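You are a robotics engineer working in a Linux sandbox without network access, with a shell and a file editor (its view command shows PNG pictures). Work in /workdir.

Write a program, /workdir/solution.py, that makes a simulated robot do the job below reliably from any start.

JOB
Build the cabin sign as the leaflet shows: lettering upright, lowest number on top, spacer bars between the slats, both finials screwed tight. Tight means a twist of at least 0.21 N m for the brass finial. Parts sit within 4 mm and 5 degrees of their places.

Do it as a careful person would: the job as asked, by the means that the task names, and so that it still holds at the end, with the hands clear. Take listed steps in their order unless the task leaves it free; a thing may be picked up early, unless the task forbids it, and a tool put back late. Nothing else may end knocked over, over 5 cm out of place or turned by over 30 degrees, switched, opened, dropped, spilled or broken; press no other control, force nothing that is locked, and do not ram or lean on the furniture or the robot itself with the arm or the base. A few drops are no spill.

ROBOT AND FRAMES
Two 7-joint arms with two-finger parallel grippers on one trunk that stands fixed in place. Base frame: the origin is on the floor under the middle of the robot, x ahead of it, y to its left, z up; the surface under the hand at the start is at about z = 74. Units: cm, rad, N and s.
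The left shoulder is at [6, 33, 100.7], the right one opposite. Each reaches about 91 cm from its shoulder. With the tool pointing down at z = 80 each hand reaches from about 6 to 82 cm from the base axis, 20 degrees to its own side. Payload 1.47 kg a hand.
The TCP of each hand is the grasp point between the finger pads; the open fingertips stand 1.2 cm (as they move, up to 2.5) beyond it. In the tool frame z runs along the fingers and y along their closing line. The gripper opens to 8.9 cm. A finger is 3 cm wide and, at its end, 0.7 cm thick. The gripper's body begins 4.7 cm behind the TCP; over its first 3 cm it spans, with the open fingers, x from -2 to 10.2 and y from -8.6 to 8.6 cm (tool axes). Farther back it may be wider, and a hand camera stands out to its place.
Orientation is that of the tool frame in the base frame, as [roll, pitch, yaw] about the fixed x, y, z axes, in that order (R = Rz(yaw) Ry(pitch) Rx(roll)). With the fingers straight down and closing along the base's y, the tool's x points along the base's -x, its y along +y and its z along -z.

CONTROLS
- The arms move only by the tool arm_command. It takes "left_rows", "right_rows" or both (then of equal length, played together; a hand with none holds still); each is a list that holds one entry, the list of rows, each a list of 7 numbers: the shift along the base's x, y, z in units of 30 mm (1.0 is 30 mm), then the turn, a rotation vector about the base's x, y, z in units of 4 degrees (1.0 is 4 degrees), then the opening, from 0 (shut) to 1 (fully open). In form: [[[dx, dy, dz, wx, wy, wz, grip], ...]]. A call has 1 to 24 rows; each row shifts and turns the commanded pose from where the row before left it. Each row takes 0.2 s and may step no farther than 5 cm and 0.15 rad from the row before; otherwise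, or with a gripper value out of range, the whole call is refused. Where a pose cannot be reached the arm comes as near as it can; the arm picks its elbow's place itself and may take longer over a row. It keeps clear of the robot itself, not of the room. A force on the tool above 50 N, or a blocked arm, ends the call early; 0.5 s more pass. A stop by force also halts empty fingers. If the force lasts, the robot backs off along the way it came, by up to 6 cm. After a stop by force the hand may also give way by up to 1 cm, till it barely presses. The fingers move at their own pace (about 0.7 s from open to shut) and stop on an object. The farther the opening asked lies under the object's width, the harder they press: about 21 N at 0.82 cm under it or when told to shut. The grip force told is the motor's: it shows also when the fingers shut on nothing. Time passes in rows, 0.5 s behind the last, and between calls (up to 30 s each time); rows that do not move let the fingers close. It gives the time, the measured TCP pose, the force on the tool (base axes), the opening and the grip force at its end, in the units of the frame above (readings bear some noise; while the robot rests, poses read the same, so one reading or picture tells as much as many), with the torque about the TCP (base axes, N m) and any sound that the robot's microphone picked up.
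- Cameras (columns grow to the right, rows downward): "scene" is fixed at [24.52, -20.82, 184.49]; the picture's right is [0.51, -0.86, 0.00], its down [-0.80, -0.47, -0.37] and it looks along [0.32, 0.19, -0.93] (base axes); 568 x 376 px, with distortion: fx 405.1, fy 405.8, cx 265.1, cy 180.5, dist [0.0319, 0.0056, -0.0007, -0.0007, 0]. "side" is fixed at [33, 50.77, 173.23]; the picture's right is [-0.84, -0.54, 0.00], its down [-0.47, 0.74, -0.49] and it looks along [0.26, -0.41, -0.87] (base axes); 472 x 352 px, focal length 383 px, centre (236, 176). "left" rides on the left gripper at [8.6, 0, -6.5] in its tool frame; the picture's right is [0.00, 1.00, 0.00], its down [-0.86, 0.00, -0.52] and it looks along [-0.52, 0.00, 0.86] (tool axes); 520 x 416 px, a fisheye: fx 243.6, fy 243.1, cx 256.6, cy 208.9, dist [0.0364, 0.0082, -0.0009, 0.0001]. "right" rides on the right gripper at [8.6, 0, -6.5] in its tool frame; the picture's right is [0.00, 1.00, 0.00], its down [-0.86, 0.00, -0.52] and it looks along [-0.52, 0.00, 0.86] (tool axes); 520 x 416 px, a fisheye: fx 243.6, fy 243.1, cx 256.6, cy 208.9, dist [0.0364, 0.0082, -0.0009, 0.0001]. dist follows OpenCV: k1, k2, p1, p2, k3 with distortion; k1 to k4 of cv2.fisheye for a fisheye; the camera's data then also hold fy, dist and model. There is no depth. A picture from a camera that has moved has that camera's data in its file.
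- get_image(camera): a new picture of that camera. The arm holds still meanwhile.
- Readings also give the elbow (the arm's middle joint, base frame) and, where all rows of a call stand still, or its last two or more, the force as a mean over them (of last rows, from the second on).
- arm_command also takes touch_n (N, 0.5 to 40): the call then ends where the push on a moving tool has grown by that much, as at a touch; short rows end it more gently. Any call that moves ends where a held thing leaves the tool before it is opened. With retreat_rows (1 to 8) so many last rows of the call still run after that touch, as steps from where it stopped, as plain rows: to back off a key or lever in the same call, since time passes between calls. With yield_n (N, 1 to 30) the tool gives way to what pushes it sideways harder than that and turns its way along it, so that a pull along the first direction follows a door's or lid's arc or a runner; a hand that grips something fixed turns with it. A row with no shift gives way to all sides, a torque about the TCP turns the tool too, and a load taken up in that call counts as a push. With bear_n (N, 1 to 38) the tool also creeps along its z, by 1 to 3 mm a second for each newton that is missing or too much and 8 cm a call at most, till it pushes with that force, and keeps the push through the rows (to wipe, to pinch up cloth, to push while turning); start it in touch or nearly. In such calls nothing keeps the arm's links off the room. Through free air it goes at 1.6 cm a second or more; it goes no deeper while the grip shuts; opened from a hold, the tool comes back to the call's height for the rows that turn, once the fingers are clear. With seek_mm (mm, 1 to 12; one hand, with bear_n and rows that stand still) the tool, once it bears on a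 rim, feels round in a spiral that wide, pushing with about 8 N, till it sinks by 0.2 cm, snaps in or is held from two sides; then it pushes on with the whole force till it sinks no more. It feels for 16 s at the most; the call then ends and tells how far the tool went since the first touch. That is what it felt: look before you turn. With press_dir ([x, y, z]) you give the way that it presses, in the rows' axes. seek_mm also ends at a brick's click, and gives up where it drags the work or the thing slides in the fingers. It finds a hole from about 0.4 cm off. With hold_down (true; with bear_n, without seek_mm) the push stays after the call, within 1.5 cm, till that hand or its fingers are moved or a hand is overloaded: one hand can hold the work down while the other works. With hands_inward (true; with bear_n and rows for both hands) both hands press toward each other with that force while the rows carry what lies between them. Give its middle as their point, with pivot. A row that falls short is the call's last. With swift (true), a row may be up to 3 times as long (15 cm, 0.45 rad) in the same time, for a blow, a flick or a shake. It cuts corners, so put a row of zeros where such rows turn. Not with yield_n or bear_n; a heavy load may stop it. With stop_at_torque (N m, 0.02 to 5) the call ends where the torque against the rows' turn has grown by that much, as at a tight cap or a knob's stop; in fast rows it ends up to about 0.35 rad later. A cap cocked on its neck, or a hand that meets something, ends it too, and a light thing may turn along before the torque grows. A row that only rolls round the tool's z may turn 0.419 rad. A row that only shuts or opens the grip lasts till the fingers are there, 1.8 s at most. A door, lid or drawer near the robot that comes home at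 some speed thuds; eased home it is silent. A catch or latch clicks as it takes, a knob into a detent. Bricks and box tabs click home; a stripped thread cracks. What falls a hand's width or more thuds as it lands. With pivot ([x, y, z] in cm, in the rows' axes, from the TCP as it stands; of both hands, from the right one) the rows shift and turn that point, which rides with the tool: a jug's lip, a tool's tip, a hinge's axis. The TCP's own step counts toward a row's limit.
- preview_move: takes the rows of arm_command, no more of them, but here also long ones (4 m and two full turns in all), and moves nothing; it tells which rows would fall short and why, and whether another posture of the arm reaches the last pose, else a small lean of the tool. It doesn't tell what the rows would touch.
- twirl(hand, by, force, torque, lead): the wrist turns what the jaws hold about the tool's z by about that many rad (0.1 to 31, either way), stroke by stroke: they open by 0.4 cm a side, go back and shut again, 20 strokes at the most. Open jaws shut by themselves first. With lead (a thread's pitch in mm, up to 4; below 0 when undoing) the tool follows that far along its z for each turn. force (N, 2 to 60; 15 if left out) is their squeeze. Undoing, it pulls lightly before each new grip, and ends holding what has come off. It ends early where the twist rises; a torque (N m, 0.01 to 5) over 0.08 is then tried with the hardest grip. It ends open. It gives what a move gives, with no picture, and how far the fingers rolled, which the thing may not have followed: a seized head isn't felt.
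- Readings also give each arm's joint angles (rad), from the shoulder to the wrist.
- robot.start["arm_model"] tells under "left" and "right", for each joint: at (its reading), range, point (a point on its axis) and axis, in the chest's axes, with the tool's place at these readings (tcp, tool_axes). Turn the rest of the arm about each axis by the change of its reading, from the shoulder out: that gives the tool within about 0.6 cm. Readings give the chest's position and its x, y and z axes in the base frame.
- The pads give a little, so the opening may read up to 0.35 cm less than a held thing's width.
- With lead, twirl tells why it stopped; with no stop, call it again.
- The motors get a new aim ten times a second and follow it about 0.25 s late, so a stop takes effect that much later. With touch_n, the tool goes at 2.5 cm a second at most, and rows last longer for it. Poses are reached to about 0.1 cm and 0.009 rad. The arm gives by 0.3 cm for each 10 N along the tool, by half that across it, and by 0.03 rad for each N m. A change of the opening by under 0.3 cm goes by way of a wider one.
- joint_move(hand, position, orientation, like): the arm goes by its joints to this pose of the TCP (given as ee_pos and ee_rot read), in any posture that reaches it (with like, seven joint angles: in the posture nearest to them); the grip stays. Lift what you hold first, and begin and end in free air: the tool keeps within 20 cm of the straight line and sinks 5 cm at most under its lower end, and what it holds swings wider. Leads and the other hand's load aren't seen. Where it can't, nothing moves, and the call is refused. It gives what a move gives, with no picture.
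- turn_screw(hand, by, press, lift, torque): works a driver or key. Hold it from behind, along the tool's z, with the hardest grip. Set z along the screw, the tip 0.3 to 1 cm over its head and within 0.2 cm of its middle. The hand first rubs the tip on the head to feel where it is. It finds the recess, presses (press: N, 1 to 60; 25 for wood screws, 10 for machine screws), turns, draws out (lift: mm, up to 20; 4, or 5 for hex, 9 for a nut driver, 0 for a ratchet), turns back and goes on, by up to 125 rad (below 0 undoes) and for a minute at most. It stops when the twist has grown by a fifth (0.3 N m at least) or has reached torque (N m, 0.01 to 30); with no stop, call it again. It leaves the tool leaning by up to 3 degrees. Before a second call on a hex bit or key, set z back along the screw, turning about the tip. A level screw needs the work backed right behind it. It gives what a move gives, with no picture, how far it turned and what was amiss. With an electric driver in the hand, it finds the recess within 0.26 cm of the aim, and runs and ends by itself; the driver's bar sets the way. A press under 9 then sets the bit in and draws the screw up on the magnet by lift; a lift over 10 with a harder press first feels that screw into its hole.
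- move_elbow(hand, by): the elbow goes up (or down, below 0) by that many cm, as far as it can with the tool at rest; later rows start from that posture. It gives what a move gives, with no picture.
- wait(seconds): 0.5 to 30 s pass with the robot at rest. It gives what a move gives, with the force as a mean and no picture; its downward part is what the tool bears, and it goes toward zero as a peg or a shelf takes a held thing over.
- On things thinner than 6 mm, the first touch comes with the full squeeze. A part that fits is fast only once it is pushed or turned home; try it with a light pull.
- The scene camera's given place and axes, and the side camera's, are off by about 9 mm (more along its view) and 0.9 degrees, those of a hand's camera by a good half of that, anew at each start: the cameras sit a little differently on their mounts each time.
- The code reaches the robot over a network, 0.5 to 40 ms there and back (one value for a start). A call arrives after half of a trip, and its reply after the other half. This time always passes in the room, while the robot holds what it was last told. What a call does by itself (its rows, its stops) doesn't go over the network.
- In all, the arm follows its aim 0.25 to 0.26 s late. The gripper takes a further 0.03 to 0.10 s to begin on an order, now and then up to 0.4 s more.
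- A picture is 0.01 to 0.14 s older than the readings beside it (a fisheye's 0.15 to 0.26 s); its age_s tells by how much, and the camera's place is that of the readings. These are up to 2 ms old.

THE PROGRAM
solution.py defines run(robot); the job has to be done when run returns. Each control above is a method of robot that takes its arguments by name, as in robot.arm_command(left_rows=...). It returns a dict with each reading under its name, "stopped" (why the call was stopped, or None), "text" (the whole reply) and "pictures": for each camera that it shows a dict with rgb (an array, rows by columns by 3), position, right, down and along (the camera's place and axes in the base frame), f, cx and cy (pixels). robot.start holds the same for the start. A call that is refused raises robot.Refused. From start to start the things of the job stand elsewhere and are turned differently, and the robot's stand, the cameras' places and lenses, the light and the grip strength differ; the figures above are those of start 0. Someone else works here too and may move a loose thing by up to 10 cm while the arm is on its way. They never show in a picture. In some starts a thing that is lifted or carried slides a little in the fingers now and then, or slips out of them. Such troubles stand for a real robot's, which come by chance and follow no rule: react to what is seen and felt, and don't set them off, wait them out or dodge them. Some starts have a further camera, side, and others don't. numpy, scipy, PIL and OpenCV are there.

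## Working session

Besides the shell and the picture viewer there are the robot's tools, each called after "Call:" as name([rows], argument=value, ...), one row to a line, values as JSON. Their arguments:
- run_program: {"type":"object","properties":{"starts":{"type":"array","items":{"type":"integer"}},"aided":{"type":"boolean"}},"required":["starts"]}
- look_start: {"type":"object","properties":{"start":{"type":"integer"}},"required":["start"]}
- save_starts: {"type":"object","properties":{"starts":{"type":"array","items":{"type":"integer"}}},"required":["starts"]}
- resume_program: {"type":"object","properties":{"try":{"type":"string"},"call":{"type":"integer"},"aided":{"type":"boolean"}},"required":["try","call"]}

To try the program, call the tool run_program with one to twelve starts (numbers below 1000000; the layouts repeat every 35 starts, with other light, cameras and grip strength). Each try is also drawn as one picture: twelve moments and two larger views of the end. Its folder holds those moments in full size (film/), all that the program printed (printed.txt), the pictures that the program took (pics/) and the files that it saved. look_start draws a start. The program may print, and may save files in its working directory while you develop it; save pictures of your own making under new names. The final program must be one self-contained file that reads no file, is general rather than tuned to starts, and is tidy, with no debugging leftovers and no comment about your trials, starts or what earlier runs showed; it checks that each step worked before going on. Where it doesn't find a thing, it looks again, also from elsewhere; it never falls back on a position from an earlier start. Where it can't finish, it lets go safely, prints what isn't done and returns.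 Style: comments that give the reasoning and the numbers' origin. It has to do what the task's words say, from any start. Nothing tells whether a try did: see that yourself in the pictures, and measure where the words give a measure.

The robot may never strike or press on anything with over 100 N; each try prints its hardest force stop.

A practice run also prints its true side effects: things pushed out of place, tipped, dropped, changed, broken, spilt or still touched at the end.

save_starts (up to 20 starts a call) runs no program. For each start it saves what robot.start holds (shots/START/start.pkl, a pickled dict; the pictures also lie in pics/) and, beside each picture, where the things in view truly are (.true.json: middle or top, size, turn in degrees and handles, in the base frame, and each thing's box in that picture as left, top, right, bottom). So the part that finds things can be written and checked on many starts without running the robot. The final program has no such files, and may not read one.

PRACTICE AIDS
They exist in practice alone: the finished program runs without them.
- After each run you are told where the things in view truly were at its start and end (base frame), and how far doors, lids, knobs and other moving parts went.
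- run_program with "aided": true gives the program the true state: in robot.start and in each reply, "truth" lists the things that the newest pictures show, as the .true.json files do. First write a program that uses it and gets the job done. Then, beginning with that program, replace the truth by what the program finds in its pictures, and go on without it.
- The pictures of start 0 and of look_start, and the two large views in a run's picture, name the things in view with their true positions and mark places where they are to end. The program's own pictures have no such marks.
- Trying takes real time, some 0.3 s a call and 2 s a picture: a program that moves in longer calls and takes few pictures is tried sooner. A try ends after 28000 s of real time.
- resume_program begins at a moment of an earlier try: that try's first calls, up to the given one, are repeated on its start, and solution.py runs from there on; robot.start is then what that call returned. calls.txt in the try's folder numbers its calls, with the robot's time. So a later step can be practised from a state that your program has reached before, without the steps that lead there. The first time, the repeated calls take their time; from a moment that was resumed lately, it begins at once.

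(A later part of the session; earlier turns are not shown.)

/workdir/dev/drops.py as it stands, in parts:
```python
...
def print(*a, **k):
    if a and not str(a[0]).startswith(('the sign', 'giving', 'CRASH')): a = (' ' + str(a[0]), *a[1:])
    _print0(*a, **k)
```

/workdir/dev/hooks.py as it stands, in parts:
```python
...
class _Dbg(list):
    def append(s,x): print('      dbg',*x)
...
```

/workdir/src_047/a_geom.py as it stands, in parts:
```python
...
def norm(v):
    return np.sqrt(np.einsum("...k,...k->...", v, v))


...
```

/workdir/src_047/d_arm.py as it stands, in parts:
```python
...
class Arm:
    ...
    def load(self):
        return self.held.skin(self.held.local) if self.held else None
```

Call:
run_program(starts=[2032,2033,2034,2035,2036,2037,2038,2039,2040,2041,2042,2043])

```text
start 2032: the program ran to its end; ended at 1225 s after 612 calls; force stops 0; side effects: none; picture: runs/047_start2032/film.png
truly, at the start (base frame, cm): sign plinth middle [50.8, 5.5, 75.8], turned 33.0 degrees; grooved post middle [46.8, -43.1, 75.7], turned 95.0 degrees; grooved post middle [70.6, -4.2, 75.7], turned 61.0 degrees; blue name slat middle [46.6, -28.4, 76.6], turned 180.0 degrees; spacer bar middle [47.6, 40.8, 76.2], turned -177.0 degrees; red name slat middle [46.6, -19.2, 76.6], turned 180.0 degrees; spacer bar middle [47.8, 37.2, 76.2], turned -177.0 degrees; black name slat middle [46.6, -33.0, 76.6], turned 180.0 degrees; spacer bar middle [48.0, 33.6, 76.2], turned -177.0 degrees; green name slat middle [46.6, -23.8, 76.6], turned 180.0 degrees; top rail middle [51.8, 28.0, 76.2], turned -177.0 degrees; brass finial middle [65.3, 42.0, 76.9], turned -143.0 degrees; brass finial middle [65.7, 33.9, 76.9], turned 26.0 degrees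; slat board middle [50.1, -26.1, 75.5], turned -90.0 degrees; spacer board middle [51.5, 33.8, 74.8], turned -87.0 degrees
truly, at the end (base frame, cm): sign plinth middle [50.8, 5.5, 75.8], turned 33.0 degrees; grooved post middle [40.0, -1.6, 86.7], turned 30.0 degrees; grooved post middle [61.7, 12.6, 86.7], turned -150.0 degrees; blue name slat middle [50.9, 5.6, 79.4], turned -146.0 degrees; spacer bar middle [50.8, 5.4, 91.4], turned -146.0 degrees; red name slat middle [50.8, 5.5, 84.2], turned -146.0 degrees; spacer bar middle [50.8, 5.5, 86.6], turned 34.0 degrees; black name slat middle [50.8, 5.5, 89.0], turned -146.0 degrees; spacer bar middle [50.9, 5.5, 81.8], turned 34.0 degrees; green name slat middle [50.8, 5.5, 93.8], turned -146.0 degrees; top rail middle [50.8, 5.5, 96.4], turned -147.0 degrees; brass finial middle [61.7, 12.6, 99.1], turned 23.0 degrees; brass finial middle [40.0, -1.6, 99.1], turned -173.0 degrees; green plaque middle [22.0, -70.0, 95.7], turned 180.0 degrees
the post is not where it was
the post did not go in; trying again
the post did not go in; trying again
the post did not go in; trying again
the post did not go in; trying again
the post did not go in; trying again
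the spacer did not go in; trying again
the finial did not go in; trying again
the finial did not go in; trying again
the finial is tightened to 0.33 N m
the finial is tightened to 0.3 N m
the sign is built

start 2033: the program ran to its end; ended at 1160 s after 531 calls; force stops 0; side effects: none; picture: runs/047_start2033/film.png
truly, at the start (base frame, cm): sign plinth middle [32.4, -6.9, 75.8], turned -98.0 degrees; grooved post middle [60.4, -32.1, 75.7], turned 3.0 degrees; grooved post middle [56.3, -9.6, 75.7], turned 86.0 degrees; blue name slat middle [36.2, -39.4, 76.6], turned -179.0 degrees; spacer bar middle [36.9, 31.2, 76.2], turned -179.0 degrees; red name slat middle [36.0, -30.2, 76.6], turned -179.0 degrees; spacer bar middle [36.9, 27.6, 76.2], turned -179.0 degrees; black name slat middle [36.3, -44.0, 76.6], turned -179.0 degrees; spacer bar middle [37.0, 24.0, 76.2], turned -179.0 degrees; green name slat middle [36.1, -34.8, 76.6], turned -179.0 degrees; top rail middle [40.6, 18.2, 76.2], turned -179.0 degrees; brass finial middle [55.2, 30.7, 76.9], turned 119.0 degrees; brass finial middle [53.5, 24.2, 76.9], turned 91.0 degrees; spacer board middle [40.5, 24.0, 74.8], turned -89.0 degrees; slat board middle [39.6, -37.0, 75.5], turned -89.0 degrees; cabin sign leaflet middle [68.7, 24.8, 87.3], turned -91.0 degrees
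truly, at the end (base frame, cm): sign plinth middle [32.4, -6.9, 75.8], turned -98.0 degrees; grooved post middle [34.2, 6.0, 86.7], turned -101.0 degrees; grooved post middle [30.6, -19.7, 86.7], turned 79.0 degrees; blue name slat middle [32.3, -7.0, 79.4], turned 82.0 degrees; spacer bar middle [32.4, -6.9, 91.4], turned 82.0 degrees; red name slat middle [32.4, -6.8, 84.2], turned -98.0 degrees; spacer bar middle [32.4, -6.9, 86.6], turned -98.0 degrees; black name slat middle [32.4, -6.9, 89.0], turned -98.0 degrees; spacer bar middle [32.4, -6.9, 81.8], turned 82.0 degrees; green name slat middle [32.4, -6.8, 93.8], turned -98.0 degrees; top rail middle [32.5, -6.8, 96.4], turned -98.0 degrees; brass finial middle [30.6, -19.7, 99.1], turned 73.0 degrees; brass finial middle [34.2, 6.0, 99.1], turned -167.0 degrees; green plaque middle [12.1, -80.0, 95.7], turned -180.0 degrees; slat board middle [39.6, -37.0, 75.5], turned -89.0 degrees
the finial is tightened to 0.33 N m
the finial did not go in; trying again
the finial is tightened to 0.33 N m
the sign is built

start 2034: the program ran to its end; ended at 1207 s after 567 calls; force stops 0; side effects: none; picture: runs/047_start2034/film.png
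truly, at the start (base frame, cm): sign plinth middle [57.3, -6.2, 75.8], turned -173.0 degrees; grooved post middle [32.3, -12.9, 76.2], turned -110.0 degrees; grooved post middle [63.3, -26.7, 75.7], turned 9.0 degrees; blue name slat middle [35.0, -27.6, 76.6], turned 177.0 degrees; spacer bar middle [38.3, 41.1, 76.2], turned -180.0 degrees; red name slat middle [35.4, -18.4, 76.6], turned 177.0 degrees; spacer bar middle [38.3, 37.5, 76.2], turned -180.0 degrees; black name slat middle [34.8, -32.2, 76.6], turned 177.0 degrees; spacer bar middle [38.3, 33.9, 76.2], turned -180.0 degrees; green name slat middle [35.2, -23.0, 76.6], turned 177.0 degrees; top rail middle [41.8, 28.1, 76.2], turned -180.0 degrees; brass finial middle [54.5, 41.4, 76.9], turned -46.0 degrees; brass finial middle [54.8, 33.9, 76.9], turned 90.0 degrees; slat board middle [38.6, -25.4, 75.5], turned -93.0 degrees; spacer board middle [41.8, 33.9, 74.8], turned -90.0 degrees; cabin sign leaflet middle [71.7, 32.8, 87.3], turned -85.0 degrees
truly, at the end (base frame, cm): sign plinth middle [43.2, -2.1, 75.8], turned 168.0 degrees; grooved post middle [30.5, 0.6, 86.7], turned -15.0 degrees; grooved post middle [55.9, -4.8, 86.7], turned 165.0 degrees; blue name slat middle [43.3, -2.1, 79.4], turned 168.0 degrees; spacer bar middle [43.2, -2.1, 91.4], turned 168.0 degrees; red name slat middle [43.2, -2.1, 84.2], turned 168.0 degrees; spacer bar middle [43.3, -2.1, 86.6], turned 168.0 degrees; black name slat middle [43.3, -2.1, 89.0], turned 168.0 degrees; spacer bar middle [43.3, -2.1, 81.8], turned 168.0 degrees; green name slat middle [43.3, -2.1, 93.8], turned 168.0 degrees; top rail middle [43.3, -2.2, 96.4], turned 168.0 degrees; brass finial middle [30.5, 0.6, 99.1], turned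 82.0 degrees; brass finial middle [55.9, -4.8, 99.1], turned -142.0 degrees; green plaque middle [12.1, -70.0, 95.7], turned -180.0 degrees; spacer board middle [41.8, 33.9, 74.8], turned -90.0 degrees; slat board middle [38.6, -25.5, 75.5], turned -93.0 degrees
drawing the plinth 17 cm nearer
the post did not go in; trying again
the rail did not go in; trying again
the finial is tightened to 0.33 N m
the finial is tightened to 0.33 N m
the sign is built

start 2035: the program ran to its end; ended at 1287 s after 609 calls; force stops 0; side effects: none; picture: runs/047_start2035/film.png
truly, at the start (base frame, cm): sign plinth middle [63.9, -1.7, 75.8], turned 3.0 degrees; grooved post middle [79.5, -23.4, 75.7], turned 175.0 degrees; grooved post middle [66.5, -38.2, 75.7], turned -74.0 degrees; blue name slat middle [56.4, -24.8, 76.6], turned 176.0 degrees; spacer bar middle [57.3, 45.5, 76.2], turned -180.0 degrees; red name slat middle [57.0, -15.6, 76.6], turned 176.0 degrees; spacer bar middle [57.3, 41.9, 76.2], turned -180.0 degrees; black name slat middle [56.0, -29.4, 76.6], turned 176.0 degrees; spacer bar middle [57.3, 38.3, 76.2], turned -180.0 degrees; green name slat middle [56.7, -20.2, 76.6], turned 176.0 degrees; top rail middle [60.8, 32.5, 76.2], turned -180.0 degrees; brass finial middle [73.8, 44.5, 76.9], turned 90.0 degrees; brass finial middle [73.8, 38.3, 76.9], turned 90.0 degrees; spacer board middle [60.8, 38.3, 74.8], turned -90.0 degrees; slat board middle [60.0, -22.7, 75.5], turned -94.0 degrees
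truly, at the end (base frame, cm): sign plinth middle [56.6, 6.5, 75.8], turned 47.0 degrees; grooved post middle [65.5, 16.0, 86.7], turned -136.0 degrees; grooved post middle [47.7, -2.8, 86.7], turned 44.0 degrees; blue name slat middle [56.6, 6.5, 79.4], turned -133.0 degrees; spacer bar middle [56.6, 6.6, 91.4], turned -133.0 degrees; red name slat middle [56.6, 6.5, 84.2], turned -133.0 degrees; spacer bar middle [56.7, 6.6, 86.6], turned -133.0 degrees; black name slat middle [56.6, 6.6, 89.0], turned -133.0 degrees; spacer bar middle [56.5, 6.5, 81.8], turned 47.0 degrees; green name slat middle [56.6, 6.6, 93.8], turned -133.0 degrees; top rail middle [56.7, 6.5, 96.4], turned -133.0 degrees; brass finial middle [47.8, -2.8, 99.1], turned -162.0 degrees; brass finial middle [65.5, 16.0, 99.1], turned 156.0 degrees; green plaque middle [32.0, -65.0, 95.7], turned 180.0 degrees; lacquer spray can middle [-2.0, -62.0, 103.8], turned 180.0 degrees
drawing the plinth 4 cm nearer
drawing the plinth 13 cm nearer
drawing the plinth 6 cm nearer
the finial did not go in; trying again
the finial is tightened to 0.33 N m
the finial did not go in; trying again
the finial is tightened to 0.33 N m
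the sign is built

start 2036: the program ran to its end; ended at 1193 s after 548 calls; force stops 0; side effects: none; picture: runs/047_start2036/film.png
truly, at the start (base frame, cm): sign plinth middle [63.4, 8.1, 75.8], turned 73.0 degrees; grooved post middle [42.5, -4.9, 85.3], turned -86.0 degrees; grooved post middle [79.3, -25.0, 75.7], turned -165.0 degrees; blue name slat middle [52.3, -25.0, 76.6], turned -180.0 degrees; spacer bar middle [52.3, 45.5, 76.2], turned -180.0 degrees; red name slat middle [52.3, -15.8, 76.6], turned -180.0 degrees; spacer bar middle [52.3, 41.9, 76.2], turned -180.0 degrees; black name slat middle [52.3, -29.6, 76.6], turned -180.0 degrees; spacer bar middle [52.3, 38.3, 76.2], turned -180.0 degrees; green name slat middle [52.3, -20.4, 76.6], turned -180.0 degrees; top rail middle [42.3, 16.6, 75.5], turned -102.0 degrees; brass finial middle [68.1, 45.4, 76.9], turned 73.0 degrees; brass finial middle [68.8, 38.3, 76.9], turned 90.0 degrees; spacer board middle [55.8, 38.3, 74.8], turned -90.0 degrees; slat board middle [55.8, -22.7, 75.5], turned -90.0 degrees; cabin sign leaflet middle [86.6, 36.2, 87.3], turned -94.0 degrees
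truly, at the end (base frame, cm): sign plinth middle [60.8, 5.5, 75.8], turned 65.0 degrees; grooved post middle [66.2, 17.2, 86.7], turned -117.0 degrees; grooved post middle [55.4, -6.3, 86.7], turned 63.0 degrees; blue name slat middle [60.8, 5.5, 79.4], turned -114.0 degrees; spacer bar middle [60.8, 5.5, 91.4], turned 65.0 degrees; red name slat middle [60.8, 5.5, 84.2], turned 66.0 degrees; spacer bar middle [60.8, 5.4, 86.6], turned -114.0 degrees; black name slat middle [60.8, 5.6, 89.0], turned -115.0 degrees; spacer bar middle [60.8, 5.5, 81.8], turned -114.0 degrees; green name slat middle [60.8, 5.5, 93.8], turned -115.0 degrees; top rail middle [60.8, 5.5, 96.4], turned -114.0 degrees; brass finial middle [55.4, -6.3, 99.1], turned 76.0 degrees; brass finial middle [66.2, 17.2, 99.1], turned -80.0 degrees; green plaque middle [27.1, -65.0, 95.7], turned -180.0 degrees; lacquer spray can middle [-7.0, -62.0, 103.8], turned -180.0 degrees
truly, parts that move: lacquer spray button slides from 0 (shut) to 3 (open) mm: -0 at the start, -0 to -0 on the way, -0 at the end
drawing the plinth 5 cm nearer
the post did not go in; trying again
the finial did not go in; trying again
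the finial is tightened to 0.33 N m
the finial is tightened to 0.33 N m
the sign is built

start 2037: the program ran to its end; ended at 1339 s after 636 calls; force stops 0; side effects: none; picture: runs/047_start2037/film.png
truly, at the start (base frame, cm): sign plinth middle [60.2, 1.1, 75.8], turned -83.0 degrees; grooved post middle [82.6, -9.6, 75.7], turned -1.0 degrees; grooved post middle [70.8, -41.8, 76.1], turned -67.0 degrees; blue name slat middle [57.3, -30.0, 76.6], turned -180.0 degrees; spacer bar middle [57.9, 40.2, 76.2], turned -178.0 degrees; red name slat middle [57.3, -20.8, 76.6], turned -180.0 degrees; spacer bar middle [58.0, 36.6, 76.2], turned -178.0 degrees; black name slat middle [57.3, -34.6, 76.6], turned -180.0 degrees; spacer bar middle [58.1, 33.0, 76.2], turned -178.0 degrees; green name slat middle [57.3, -25.4, 76.6], turned -180.0 degrees; top rail middle [76.4, 2.1, 74.6], turned 86.0 degrees; brass finial middle [74.4, 39.7, 76.9], turned 92.0 degrees; brass finial middle [75.1, 34.8, 76.9], turned -50.0 degrees; spacer board middle [61.6, 33.1, 74.8], turned -88.0 degrees; slat board middle [60.8, -27.7, 75.5], turned -90.0 degrees
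truly, at the end (base frame, cm): sign plinth middle [60.2, 1.1, 75.8], turned -83.0 degrees; grooved post middle [58.7, 14.0, 86.7], turned -86.0 degrees; grooved post middle [61.8, -11.7, 86.7], turned 94.0 degrees; blue name slat middle [60.2, 1.1, 79.4], turned -83.0 degrees; spacer bar middle [60.2, 1.1, 91.4], turned 97.0 degrees; red name slat middle [60.2, 1.1, 84.2], turned -83.0 degrees; spacer bar middle [60.2, 1.1, 86.6], turned 97.0 degrees; black name slat middle [60.2, 1.1, 89.0], turned -83.0 degrees; spacer bar middle [60.2, 1.1, 81.8], turned 97.0 degrees; green name slat middle [60.2, 1.1, 93.8], turned 97.0 degrees; top rail middle [60.3, 1.1, 96.4], turned 97.0 degrees; brass finial middle [61.8, -11.7, 99.1], turned 34.0 degrees; brass finial middle [58.7, 14.0, 99.1], turned 136.0 degrees; green plaque middle [32.1, -70.0, 95.7], turned -180.0 degrees; lacquer spray can middle [-2.0, -67.0, 103.8], turned -180.0 degrees
the post did not go in; trying again
the post did not go in; trying again
the spacer did not go in; trying again
the finial is tightened to 0.33 N m
no hand can take the finial to its place
the finial has slipped out of the fingers
stopped in row 1 (left hand): the held thing left the tool; the commanded pose is now the measured one
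no hand can take the finial to its place
the finial has been moved to a free spot
the finial is tightened to 0.33 N m
the sign is built

start 2038: the program ran to its end; ended at 1329 s after 610 calls; force stops 0; side effects: none; picture: runs/047_start2038/film.png
truly, at the start (base frame, cm): sign plinth middle [60.9, -10.5, 75.8], turned -1.0 degrees; grooved post middle [85.5, -25.8, 75.7], turned 12.0 degrees; grooved post middle [56.6, -23.4, 75.7], turned -99.0 degrees; blue name slat middle [57.3, -40.0, 76.6], turned -180.0 degrees; spacer bar middle [56.8, 31.7, 76.2], turned -179.0 degrees; red name slat middle [57.3, -30.8, 76.6], turned -180.0 degrees; spacer bar middle [56.9, 28.1, 76.2], turned -179.0 degrees; black name slat middle [57.3, -44.6, 76.6], turned -180.0 degrees; spacer bar middle [56.9, 24.5, 76.2], turned -179.0 degrees; green name slat middle [57.3, -35.4, 76.6], turned -180.0 degrees; top rail middle [60.5, 18.8, 76.2], turned -179.0 degrees; brass finial middle [73.3, 31.0, 76.9], turned 91.0 degrees; brass finial middle [73.4, 24.8, 76.9], turned 91.0 degrees; spacer board middle [60.4, 24.6, 74.8], turned -89.0 degrees; slat board middle [60.8, -37.7, 75.5], turned -90.0 degrees
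truly, at the end (base frame, cm): sign plinth middle [56.6, -5.0, 75.8], turned -47.0 degrees; grooved post middle [65.5, -14.4, 86.7], turned 130.0 degrees; grooved post middle [47.7, 4.4, 86.7], turned -49.0 degrees; blue name slat middle [56.6, -4.9, 79.4], turned -46.0 degrees; spacer bar middle [56.7, -5.0, 91.4], turned 134.0 degrees; red name slat middle [56.6, -5.0, 84.2], turned 134.0 degrees; spacer bar middle [56.7, -5.1, 86.6], turned 134.0 degrees; black name slat middle [56.7, -5.0, 89.0], turned -46.0 degrees; spacer bar middle [56.7, -5.0, 81.8], turned 134.0 degrees; green name slat middle [56.7, -5.0, 93.8], turned -46.0 degrees; top rail middle [56.7, -5.0, 96.4], turned 134.0 degrees; brass finial middle [65.5, -14.4, 99.1], turned 112.0 degrees; brass finial middle [47.7, 4.4, 99.1], turned -142.0 degrees; green plaque middle [32.1, -80.0, 95.7], turned -180.0 degrees; lacquer spray button middle [-2.0, -77.0, 114.0], slid to -0.0 (shut 0.0, open 0.3); lacquer spray can middle [-2.0, -77.0, 103.8], turned -180.0 degrees
truly, parts that move: lacquer spray button slides from 0 (shut) to 3 (open) mm: -0 at the start, -0 to -0 on the way, -0 at the end
drawing the plinth 15 cm nearer
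drawing the plinth 7 cm nearer
the right hand did not get hold of the post
the finial is tightened to 0.33 N m
no hand can take the finial to its place
the finial has been moved to a free spot
the finial is tightened to 0.33 N m
the sign is built

start 2039: the program ran to its end; ended at 1306 s after 604 calls; force stops 0; side effects: none; picture: runs/047_start2039/film.png
truly, at the start (base frame, cm): sign plinth middle [58.3, -0.7, 75.8], turned -91.0 degrees; grooved post middle [83.0, -0.6, 75.7], turned 134.0 degrees; grooved post middle [82.9, -10.5, 75.7], turned -149.0 degrees; blue name slat middle [52.3, -35.0, 76.6], turned -180.0 degrees; spacer bar middle [52.9, 36.0, 76.2], turned 178.0 degrees; red name slat middle [52.3, -25.8, 76.6], turned -180.0 degrees; spacer bar middle [52.8, 32.4, 76.2], turned 178.0 degrees; black name slat middle [54.7, -44.9, 75.8], turned 178.0 degrees; spacer bar middle [52.6, 28.8, 76.2], turned 178.0 degrees; green name slat middle [52.3, -30.4, 76.6], turned -180.0 degrees; top rail middle [55.9, 22.9, 76.2], turned 178.0 degrees; brass finial middle [71.2, 35.8, 76.9], turned -165.0 degrees; brass finial middle [69.1, 28.2, 76.9], turned 88.0 degrees; slat board middle [55.8, -32.7, 75.5], turned -90.0 degrees; spacer board middle [56.1, 28.7, 74.8], turned -92.0 degrees
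truly, at the end (base frame, cm): sign plinth middle [58.3, -0.7, 75.8], turned -91.0 degrees; grooved post middle [58.6, 12.3, 86.7], turned -95.0 degrees; grooved post middle [58.0, -13.7, 86.7], turned 85.0 degrees; blue name slat middle [58.3, -0.9, 79.4], turned -91.0 degrees; spacer bar middle [58.3, -0.8, 91.4], turned 89.0 degrees; red name slat middle [58.3, -0.8, 84.2], turned -91.0 degrees; spacer bar middle [58.3, -0.8, 86.6], turned 89.0 degrees; black name slat middle [58.3, -0.8, 89.0], turned -91.0 degrees; spacer bar middle [58.3, -0.8, 81.8], turned 89.0 degrees; green name slat middle [58.3, -0.8, 93.8], turned -91.0 degrees; top rail middle [58.4, -0.7, 96.4], turned 89.0 degrees; brass finial middle [58.0, -13.7, 99.1], turned 113.0 degrees; brass finial middle [58.6, 12.3, 99.1], turned -85.0 degrees; green plaque middle [27.1, -75.0, 95.7], turned -180.0 degrees
the slat 16 has slipped out of the fingers
the rail did not go in; trying again
the finial is tightened to 0.33 N m
no hand can take the finial to its place
the finial has been moved to a free spot
the finial is tightened to 0.33 N m
the sign is built

start 2040: the program ran to its end; ended at 1236 s after 580 calls; force stops 0; side effects: none; picture: runs/047_start2040/film.png
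truly, at the start (base frame, cm): sign plinth middle [54.9, 2.7, 75.8], turned -68.0 degrees; grooved post middle [86.8, -34.2, 75.7], turned 85.0 degrees; grooved post middle [78.4, -22.4, 75.7], turned 37.0 degrees; blue name slat middle [52.3, -30.0, 76.6], turned -180.0 degrees; spacer bar middle [51.5, 40.5, 76.2], turned -180.0 degrees; red name slat middle [52.3, -20.8, 76.6], turned -180.0 degrees; spacer bar middle [51.5, 36.9, 76.2], turned -180.0 degrees; black name slat middle [52.3, -34.6, 76.6], turned -180.0 degrees; spacer bar middle [51.5, 33.3, 76.2], turned -180.0 degrees; green name slat middle [52.3, -25.4, 76.6], turned -180.0 degrees; top rail middle [55.1, 27.6, 76.2], turned -180.0 degrees; brass finial middle [68.0, 39.7, 76.9], turned 90.0 degrees; brass finial middle [68.0, 33.5, 76.9], turned 90.0 degrees; spacer board middle [55.0, 33.4, 74.8], turned -90.0 degrees; slat board middle [55.8, -27.7, 75.5], turned -90.0 degrees
truly, at the end (base frame, cm): sign plinth middle [54.9, 2.7, 75.8], turned -68.0 degrees; grooved post middle [59.7, -9.4, 86.7], turned 109.0 degrees; grooved post middle [50.1, 14.7, 86.7], turned -71.0 degrees; blue name slat middle [55.0, 2.7, 79.4], turned -68.0 degrees; spacer bar middle [55.0, 2.7, 91.4], turned 112.0 degrees; red name slat middle [54.9, 2.7, 84.2], turned 112.0 degrees; spacer bar middle [55.0, 2.6, 86.6], turned 112.0 degrees; black name slat middle [55.0, 2.7, 89.0], turned 112.0 degrees; spacer bar middle [54.9, 2.7, 81.8], turned 112.0 degrees; green name slat middle [54.9, 2.7, 93.8], turned -68.0 degrees; top rail middle [55.0, 2.7, 96.4], turned 112.0 degrees; brass finial middle [59.7, -9.3, 99.1], turned 95.0 degrees; brass finial middle [50.1, 14.7, 99.1], turned -82.0 degrees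; green plaque middle [27.0, -70.0, 95.7], turned 180.0 degrees
the finial is tightened to 0.33 N m
no hand can take the finial to its place
the finial has been moved to a free spot
the finial is tightened to 0.33 N m
the sign is built

start 2041: the program ran to its end; ended at 1346 s after 641 calls; force stops 0; side effects: none; picture: runs/047_start2041/film.png
truly, at the start (base frame, cm): sign plinth middle [65.2, 4.2, 75.8], turned -92.0 degrees; grooved post middle [54.3, -7.6, 75.7], turned 3.0 degrees; grooved post middle [79.2, -18.6, 75.7], turned 4.0 degrees; blue name slat middle [57.3, -30.0, 76.6], turned -180.0 degrees; spacer bar middle [58.4, 41.6, 76.2], turned 178.0 degrees; red name slat middle [57.3, -20.8, 76.6], turned -180.0 degrees; spacer bar middle [58.3, 38.0, 76.2], turned 178.0 degrees; black name slat middle [63.3, -40.7, 75.8], turned 5.0 degrees; spacer bar middle [58.1, 34.4, 76.2], turned 178.0 degrees; green name slat middle [57.3, -25.4, 76.6], turned -180.0 degrees; top rail middle [61.4, 28.4, 76.2], turned 178.0 degrees; brass finial middle [76.4, 41.2, 76.9], turned -151.0 degrees; brass finial middle [74.6, 33.7, 76.9], turned 88.0 degrees; spacer board middle [61.6, 34.2, 74.8], turned -92.0 degrees; slat board middle [60.8, -27.7, 75.5], turned -90.0 degrees
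truly, at the end (base frame, cm): sign plinth middle [58.3, 5.6, 75.8], turned -115.0 degrees; grooved post middle [52.8, -6.2, 86.7], turned 62.0 degrees; grooved post middle [63.8, 17.4, 86.7], turned -118.0 degrees; blue name slat middle [58.3, 5.7, 79.4], turned -115.0 degrees; spacer bar middle [58.4, 5.7, 91.4], turned 65.0 degrees; red name slat middle [58.3, 5.5, 84.2], turned -115.0 degrees; spacer bar middle [58.3, 5.6, 86.6], turned 65.0 degrees; black name slat middle [58.3, 5.6, 89.0], turned 65.0 degrees; spacer bar middle [58.3, 5.5, 81.8], turned -115.0 degrees; green name slat middle [58.4, 5.6, 93.8], turned -115.0 degrees; top rail middle [58.4, 5.6, 96.4], turned 65.0 degrees; brass finial middle [52.8, -6.2, 99.1], turned 160.0 degrees; brass finial middle [63.8, 17.4, 99.1], turned -85.0 degrees; green plaque middle [32.1, -70.0, 95.7], turned -180.0 degrees; lacquer spray can middle [-2.0, -67.0, 103.8], turned -180.0 degrees
drawing the plinth 3 cm nearer
the post has been moved to a free spot
drawing the plinth 13 cm nearer
the post is not where it was
the finial is tightened to 0.33 N m
the finial did not go in; trying again
the finial did not go in; trying again
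the finial did not go in; trying again
the finial did not go in; trying again
the finial is tightened to 0.33 N m
the sign is built

start 2042: the program ran to its end; ended at 1518 s after 744 calls; force stops 0; side effects: none; picture: runs/047_start2042/film.png
truly, at the start (base frame, cm): sign plinth middle [67.2, 7.4, 75.8], turned 82.0 degrees; grooved post middle [80.6, 8.9, 75.7], turned 28.0 degrees; grooved post middle [66.2, -34.4, 76.2], turned 81.0 degrees; blue name slat middle [57.4, -24.6, 76.6], turned -178.0 degrees; spacer bar middle [58.3, 45.1, 76.2], turned 179.0 degrees; red name slat middle [57.0, -15.4, 76.6], turned -178.0 degrees; spacer bar middle [58.3, 41.5, 76.2], turned 179.0 degrees; black name slat middle [57.6, -29.2, 76.6], turned -178.0 degrees; spacer bar middle [58.3, 37.9, 76.2], turned 179.0 degrees; green name slat middle [57.2, -20.0, 76.6], turned -178.0 degrees; top rail middle [61.7, 54.8, 74.6], turned 167.0 degrees; brass finial middle [74.8, 44.0, 76.9], turned 89.0 degrees; brass finial middle [74.8, 37.8, 76.9], turned 89.0 degrees; slat board middle [60.8, -22.1, 75.5], turned -88.0 degrees; spacer board middle [61.8, 37.9, 74.8], turned -91.0 degrees
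truly, at the end (base frame, cm): sign plinth middle [60.8, 7.4, 75.8], turned 67.0 degrees; grooved post middle [55.7, -4.5, 86.7], turned 64.0 degrees; grooved post middle [65.8, 19.4, 86.7], turned -115.0 degrees; blue name slat middle [60.8, 7.6, 79.4], turned -113.0 degrees; spacer bar middle [60.8, 7.5, 91.4], turned 67.0 degrees; red name slat middle [60.8, 7.4, 84.2], turned 67.0 degrees; spacer bar middle [60.8, 7.5, 86.6], turned 67.0 degrees; black name slat middle [60.8, 7.5, 89.0], turned -113.0 degrees; spacer bar middle [60.8, 7.6, 81.8], turned -113.0 degrees; green name slat middle [60.8, 7.5, 93.8], turned -113.0 degrees; top rail middle [60.8, 7.4, 96.4], turned -113.0 degrees; brass finial middle [55.7, -4.5, 99.1], turned 69.0 degrees; brass finial middle [65.8, 19.4, 99.1], turned 99.0 degrees; green plaque middle [32.0, -65.0, 95.7], turned 180.0 degrees; lacquer spray can middle [-2.0, -62.0, 103.8], turned 180.0 degrees
truly, parts that move: lacquer spray button slides from 0 (shut) to 3 (open) mm: -0 at the start, -0 to -0 on the way, -0 at the end
drawing the plinth 3 cm nearer
drawing the plinth 10 cm nearer
the post did not go in; trying again
the slat 16 has slipped out of the fingers
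stopped in row 1 (left hand): the held thing left the tool; the commanded pose is now the measured one
the spacer did not go in; trying again
the finial did not go in; trying again
the finial is tightened to 0.33 N m
the finial is tightened to 0.33 N m
the sign is built

start 2043: the program ran to its end; ended at 1255 s after 602 calls; force stops 0; side effects: none; picture: runs/047_start2043/film.png
truly, at the start (base frame, cm): sign plinth middle [69.4, 7.4, 75.8], turned 5.0 degrees; grooved post middle [61.4, -10.1, 76.1], turned 99.0 degrees; grooved post middle [75.8, -22.3, 76.1], turned -170.0 degrees; blue name slat middle [52.3, -25.0, 76.6], turned -180.0 degrees; spacer bar middle [52.4, 46.5, 76.2], turned -179.0 degrees; red name slat middle [52.3, -15.8, 76.6], turned -180.0 degrees; spacer bar middle [52.5, 42.9, 76.2], turned -179.0 degrees; black name slat middle [57.0, -35.2, 74.6], turned 3.0 degrees; spacer bar middle [52.5, 39.3, 76.2], turned -179.0 degrees; green name slat middle [52.3, -20.4, 76.6], turned -180.0 degrees; top rail middle [56.0, 33.5, 76.2], turned -179.0 degrees; brass finial middle [68.9, 45.7, 76.9], turned 91.0 degrees; brass finial middle [68.2, 39.3, 76.9], turned 16.0 degrees; slat board middle [55.8, -22.7, 75.5], turned -90.0 degrees; spacer board middle [56.0, 39.3, 74.8], turned -89.0 degrees
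truly, at the end (base frame, cm): sign plinth middle [54.6, 8.0, 75.8], turned 33.0 degrees; grooved post middle [65.4, 15.1, 86.7], turned -150.0 degrees; grooved post middle [43.7, 0.9, 86.7], turned 30.0 degrees; blue name slat middle [54.6, 8.1, 79.4], turned -146.0 degrees; spacer bar middle [54.7, 8.1, 91.4], turned -146.0 degrees; red name slat middle [54.7, 8.0, 84.2], turned -146.0 degrees; spacer bar middle [54.6, 8.0, 86.6], turned -146.0 degrees; black name slat middle [54.5, 8.0, 89.0], turned -146.0 degrees; spacer bar middle [54.6, 8.1, 81.8], turned -146.0 degrees; green name slat middle [54.5, 8.0, 93.8], turned -146.0 degrees; top rail middle [54.5, 7.9, 96.4], turned -147.0 degrees; brass finial middle [43.7, 0.9, 99.1], turned 80.0 degrees; brass finial middle [65.4, 15.1, 99.1], turned -151.0 degrees; green plaque middle [27.1, -65.0, 95.7], turned -180.0 degrees
drawing the plinth 10 cm nearer
drawing the plinth 3 cm nearer
drawing the plinth 10 cm nearer
the finial is tightened to 0.28 N m
the finial is tightened to 0.29 N m
the sign is built
```

```bash
cd /workdir && ls runs | grep '^047' && ls runs/047_start2032 && ls runs/047_start2032/film && ls runs/047_start2032/pics | tail -12 && cmp solution.py tmp/solution_047.py && echo same
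```

```text
047_start2032
047_start2033
047_start2034
047_start2035
047_start2036
047_start2037
047_start2038
047_start2039
047_start2040
047_start2041
047_start2042
047_start2043
calls.txt
film
film.png
pics
printed.txt
solution.py
00_0s.png
01_45s.png
02_86s.png
03_141s.png
04_213s.png
05_267s.png
06_376s.png
07_464s.png
08_641s.png
09_914s.png
10_1025s.png
11_1225s.png
631_left.json
631_left.png
632_right.json
632_right.png
653_left.json
653_left.png
654_right.json
654_right.png
658_right.json
658_right.png
662_left.json
662_left.png
same
```

View /workdir/runs/047_start2032/film.png

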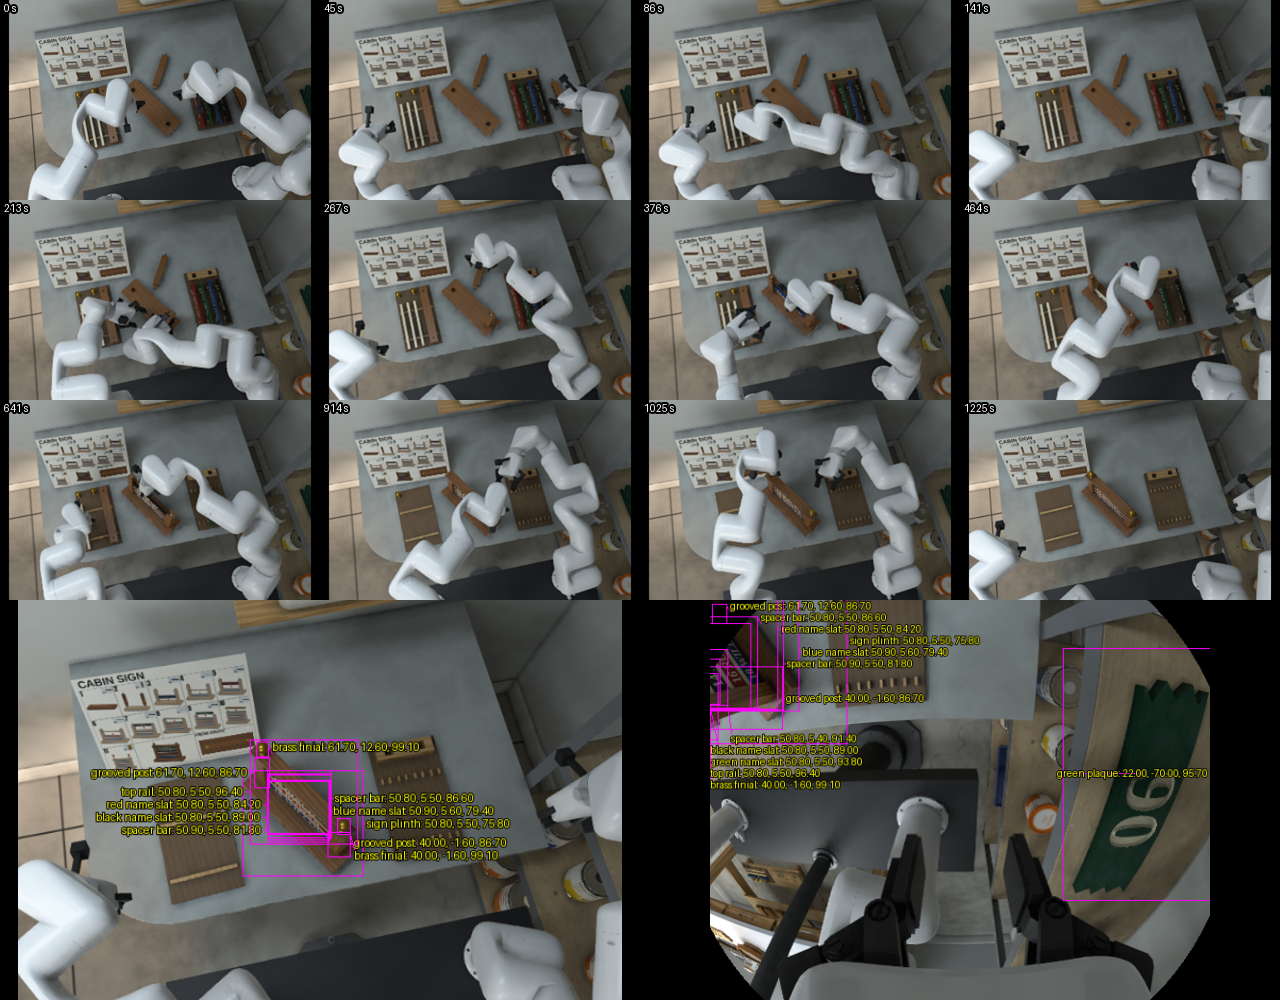

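```bash
cd /workdir && python -c "
from PIL import Image
im=Image.open('runs/047_start2032/film.png');print(im.size)"; for s in $(seq 2032 2043); do echo "== $s"; tail -3 runs/047_start$s/printed.txt; done; cat dev/mont.py
```

```text
(1280, 1000)
== 2032
the finial is tightened to 0.33 N m
the finial is tightened to 0.3 N m
the sign is built
== 2033
the finial did not go in; trying again
the finial is tightened to 0.33 N m
the sign is built
== 2034
the finial is tightened to 0.33 N m
the finial is tightened to 0.33 N m
the sign is built
== 2035
the finial did not go in; trying again
the finial is tightened to 0.33 N m
the sign is built
== 2036
the finial is tightened to 0.33 N m
the finial is tightened to 0.33 N m
the sign is built
== 2037
the finial has been moved to a free spot
the finial is tightened to 0.33 N m
the sign is built
== 2038
the finial has been moved to a free spot
the finial is tightened to 0.33 N m
the sign is built
== 2039
the finial has been moved to a free spot
the finial is tightened to 0.33 N m
the sign is built
== 2040
the finial has been moved to a free spot
the finial is tightened to 0.33 N m
the sign is built
== 2041
the finial did not go in; trying again
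the finial is tightened to 0.33 N m
the sign is built
== 2042
the finial is tightened to 0.33 N m
the finial is tightened to 0.33 N m
the sign is built
== 2043
the finial is tightened to 0.28 N m
the finial is tightened to 0.29 N m
the sign is built
import sys
from PIL import Image, ImageDraw
def mont(files,out,cols=3,scale=1.0,labels=None):
    ims=[Image.open(f).convert('RGB') if isinstance(f,str) else f for f in files]
    ims=[i.resize((int(i.width*scale),int(i.height*scale)),Image.LANCZOS) for i in ims]
    w=max(i.width for i in ims);h=max(i.height for i in ims)
    rows=(len(ims)+cols-1)//cols
    M=Image.new('RGB',(w*cols,h*rows))
    for k,i in enumerate(ims):
        M.paste(i,((k%cols)*w,(k//cols)*h))
        l=labels[k] if labels else (files[k][-40:] if isinstance(files[k],str) else str(k))
        ImageDraw.Draw(M).text(((k%cols)*w+3,(k//cols)*h+3),l,fill=(255,255,0))
    M.save(out)
if __name__=='__main__':
    mont(sys.argv[4:],sys.argv[1],int(sys.argv[2]),float(sys.argv[3]))
```

```bash
cd /workdir && for s in $(seq 2032 2043); do echo "$s: $(ls runs/047_start$s/pics/*.png | xargs -n1 basename | sort -n | tail -6 | tr '\n' ' ')"; done; cat runs/047_start2032/pics/662_left.json; F=$(ls runs/047_start2032/pics/*.png | sort -t/ -k4 -n | tail -6); python dev/mont.py tmp/end2032.png 3 0.9 $F
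```

```text
2032: 631_left.png 632_right.png 653_left.png 654_right.png 658_right.png 662_left.png 
2033: 545_left.png 546_right.png 566_left.png 567_right.png 574_right.png 578_left.png 
2034: 585_left.png 586_right.png 608_left.png 609_right.png 614_right.png 617_left.png 
2035: 631_left.png 632_right.png 653_left.png 654_right.png 659_right.png 662_left.png 
2036: 563_left.png 564_right.png 586_left.png 587_right.png 594_right.png 597_left.png 
2037: 657_left.png 658_right.png 678_left.png 680_right.png 683_right.png 688_left.png 
2038: 632_left.png 633_right.png 652_left.png 654_right.png 657_right.png 662_left.png 
2039: 624_left.png 625_right.png 645_left.png 647_right.png 651_right.png 655_left.png 
2040: 600_left.png 601_right.png 621_left.png 623_right.png 628_left.png 631_right.png 
2041: 663_left.png 664_right.png 684_left.png 685_right.png 689_left.png 694_right.png 
2042: 767_left.png 768_right.png 789_left.png 790_right.png 796_right.png 799_left.png 
2043: 622_left.png 623_right.png 644_left.png 645_right.png 649_left.png 653_left.png 
{"position": [57.49, 20.04, 110.44], "right": [0.867, 0.4983, -0.0017], "down": [0.4269, -0.741, 0.5183], "along": [0.257, -0.45, -0.8552], "f": 243.6, "cx": 256.6, "cy": 208.9, "fy": 243.1, "dist": [0.0364, 0.0082, -0.0009, 0.0001], "model": "fisheye", "age_s": 0.231}
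```

View /workdir/tmp/end2032.png

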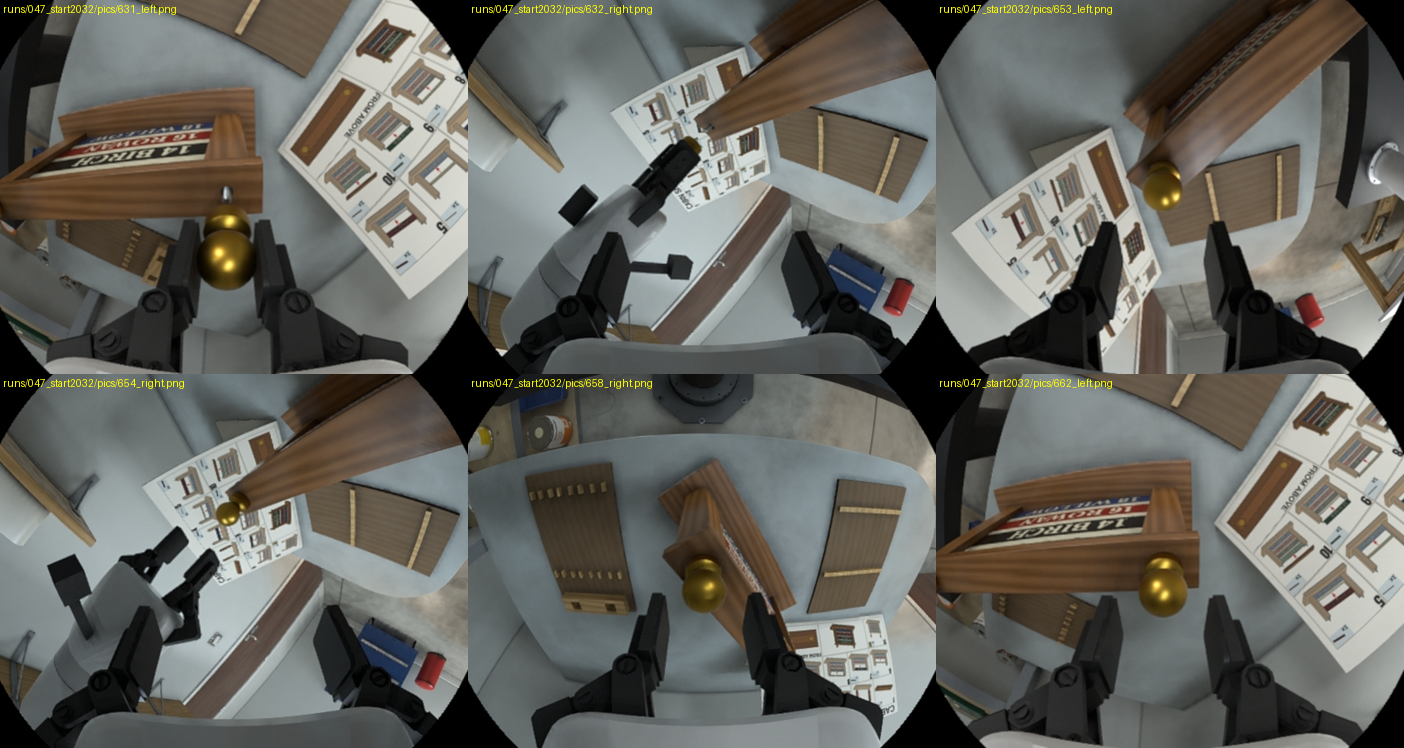

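```bash
cd /workdir && cat > tmp/face.py <<'EOF'
import sys, glob, json, os, numpy as np, cv2
from PIL import Image, ImageDraw
def cam(f): return json.load(open(f[:-4]+'.json'))
def tcp(c):
    C=np.array([c['right'],c['down'],c['along']]).T
    M=np.array([[0,1,0],[-0.856,0,-0.517],[-0.517,0,0.856]]).T
    R=C@M.T
    return np.array(c['position'])-R@np.array([8.6,0,-6.5])
def proj(c,P):
    C=np.array([c['right'],c['down'],c['along']])
    q=(P-np.array(c['position']))@C.T
    r=np.hypot(q[...,0],q[...,1]); th=np.arctan2(r,q[...,2]); k=c['dist']
    td=th*(1+k[0]*th**2+k[1]*th**4+k[2]*th**6+k[3]*th**8)
    return c['cx']+c['f']*td*q[...,0]/r, c['cy']+c['fy']*td*q[...,1]/r
rows=[]
for s in map(int,sys.argv[2:]):
    fs=sorted([f for f in glob.glob(f'runs/047_start{s}/pics/*.png') if 'left' in f or 'right' in f],key=lambda f:int(os.path.basename(f).split('_')[0]))
    a,b=tcp(cam(fs[-1])),tcp(cam(fs[-2]))
    mid=(a+b)/2; u=b-a; u[2]=0; L=np.linalg.norm(u); u/=L; n=np.array([u[1],-u[0],0])
    top=mid[2]-7.5
    print(s,mid.round(1),round(L,1))
    cand=[]
    for f in fs[-34:]:
        c=cam(f); ctr=np.array([mid[0],mid[1],top-4]); v=np.array(c['position'])-ctr; d=np.linalg.norm(v)
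        sg=np.sign(v@n)
        X,Z=np.meshgrid(np.arange(-13,13,1/12),np.arange(2,-21,-1/12))
        P=np.array([mid[0],mid[1],top])+sg*0.4*n+X[...,None]*sg*u+Z[...,None]*np.array([0,0,1.])
        x,y=proj(c,P)
        ok=((x>10)&(x<510)&(y>0)&(y<340)&~((y>240)&(x>130)&(x<390)))[30:240,50:-50].mean()
        cand.append((ok**2*abs(v@n)/d/d**0.5,f,x,y))
    cand.sort(key=lambda t:-t[0])
    ims=[]
    for sc,f,x,y in cand[:4]:
        im=cv2.remap(np.array(Image.open(f).convert('RGB')),x.astype('f4'),y.astype('f4'),cv2.INTER_CUBIC)
        im=Image.fromarray((255*(im/255.)**0.75).astype('u1')); ImageDraw.Draw(im).text((2,2),f'{s} {os.path.basename(f)}',fill=(255,255,0)); ims.append(np.array(im))
    rows.append(np.hstack(ims))
Image.fromarray(np.vstack(rows)).save(sys.argv[1])
EOF
python tmp/face.py tmp/faceA.png 2032 2033 2034 2035; python tmp/face.py tmp/faceB.png 2036 2037 2038 2039; python tmp/face.py tmp/faceC.png 2040 2041 2042 2043
```

```text
2032 [ 50.9   5.6 104. ] 25.9
2033 [ 32.3  -6.9 103.9] 26.1
2034 [ 43.2  -2.  104. ] 26.0
2035 [ 56.7   6.7 103.9] 25.8
2036 [ 60.9   5.5 103.8] 25.7
2037 [ 60.1   1.2 104. ] 25.9
2038 [ 56.6  -5.  104. ] 26.0
2039 [ 58.2  -0.8 104.1] 26.1
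2040 [ 55.    2.7 103.9] 26.0
2041 [ 58.3   5.6 103.9] 26.1
2042 [ 60.9   7.5 103.9] 26.0
2043 [ 54.6   8.1 104. ] 26.0
```

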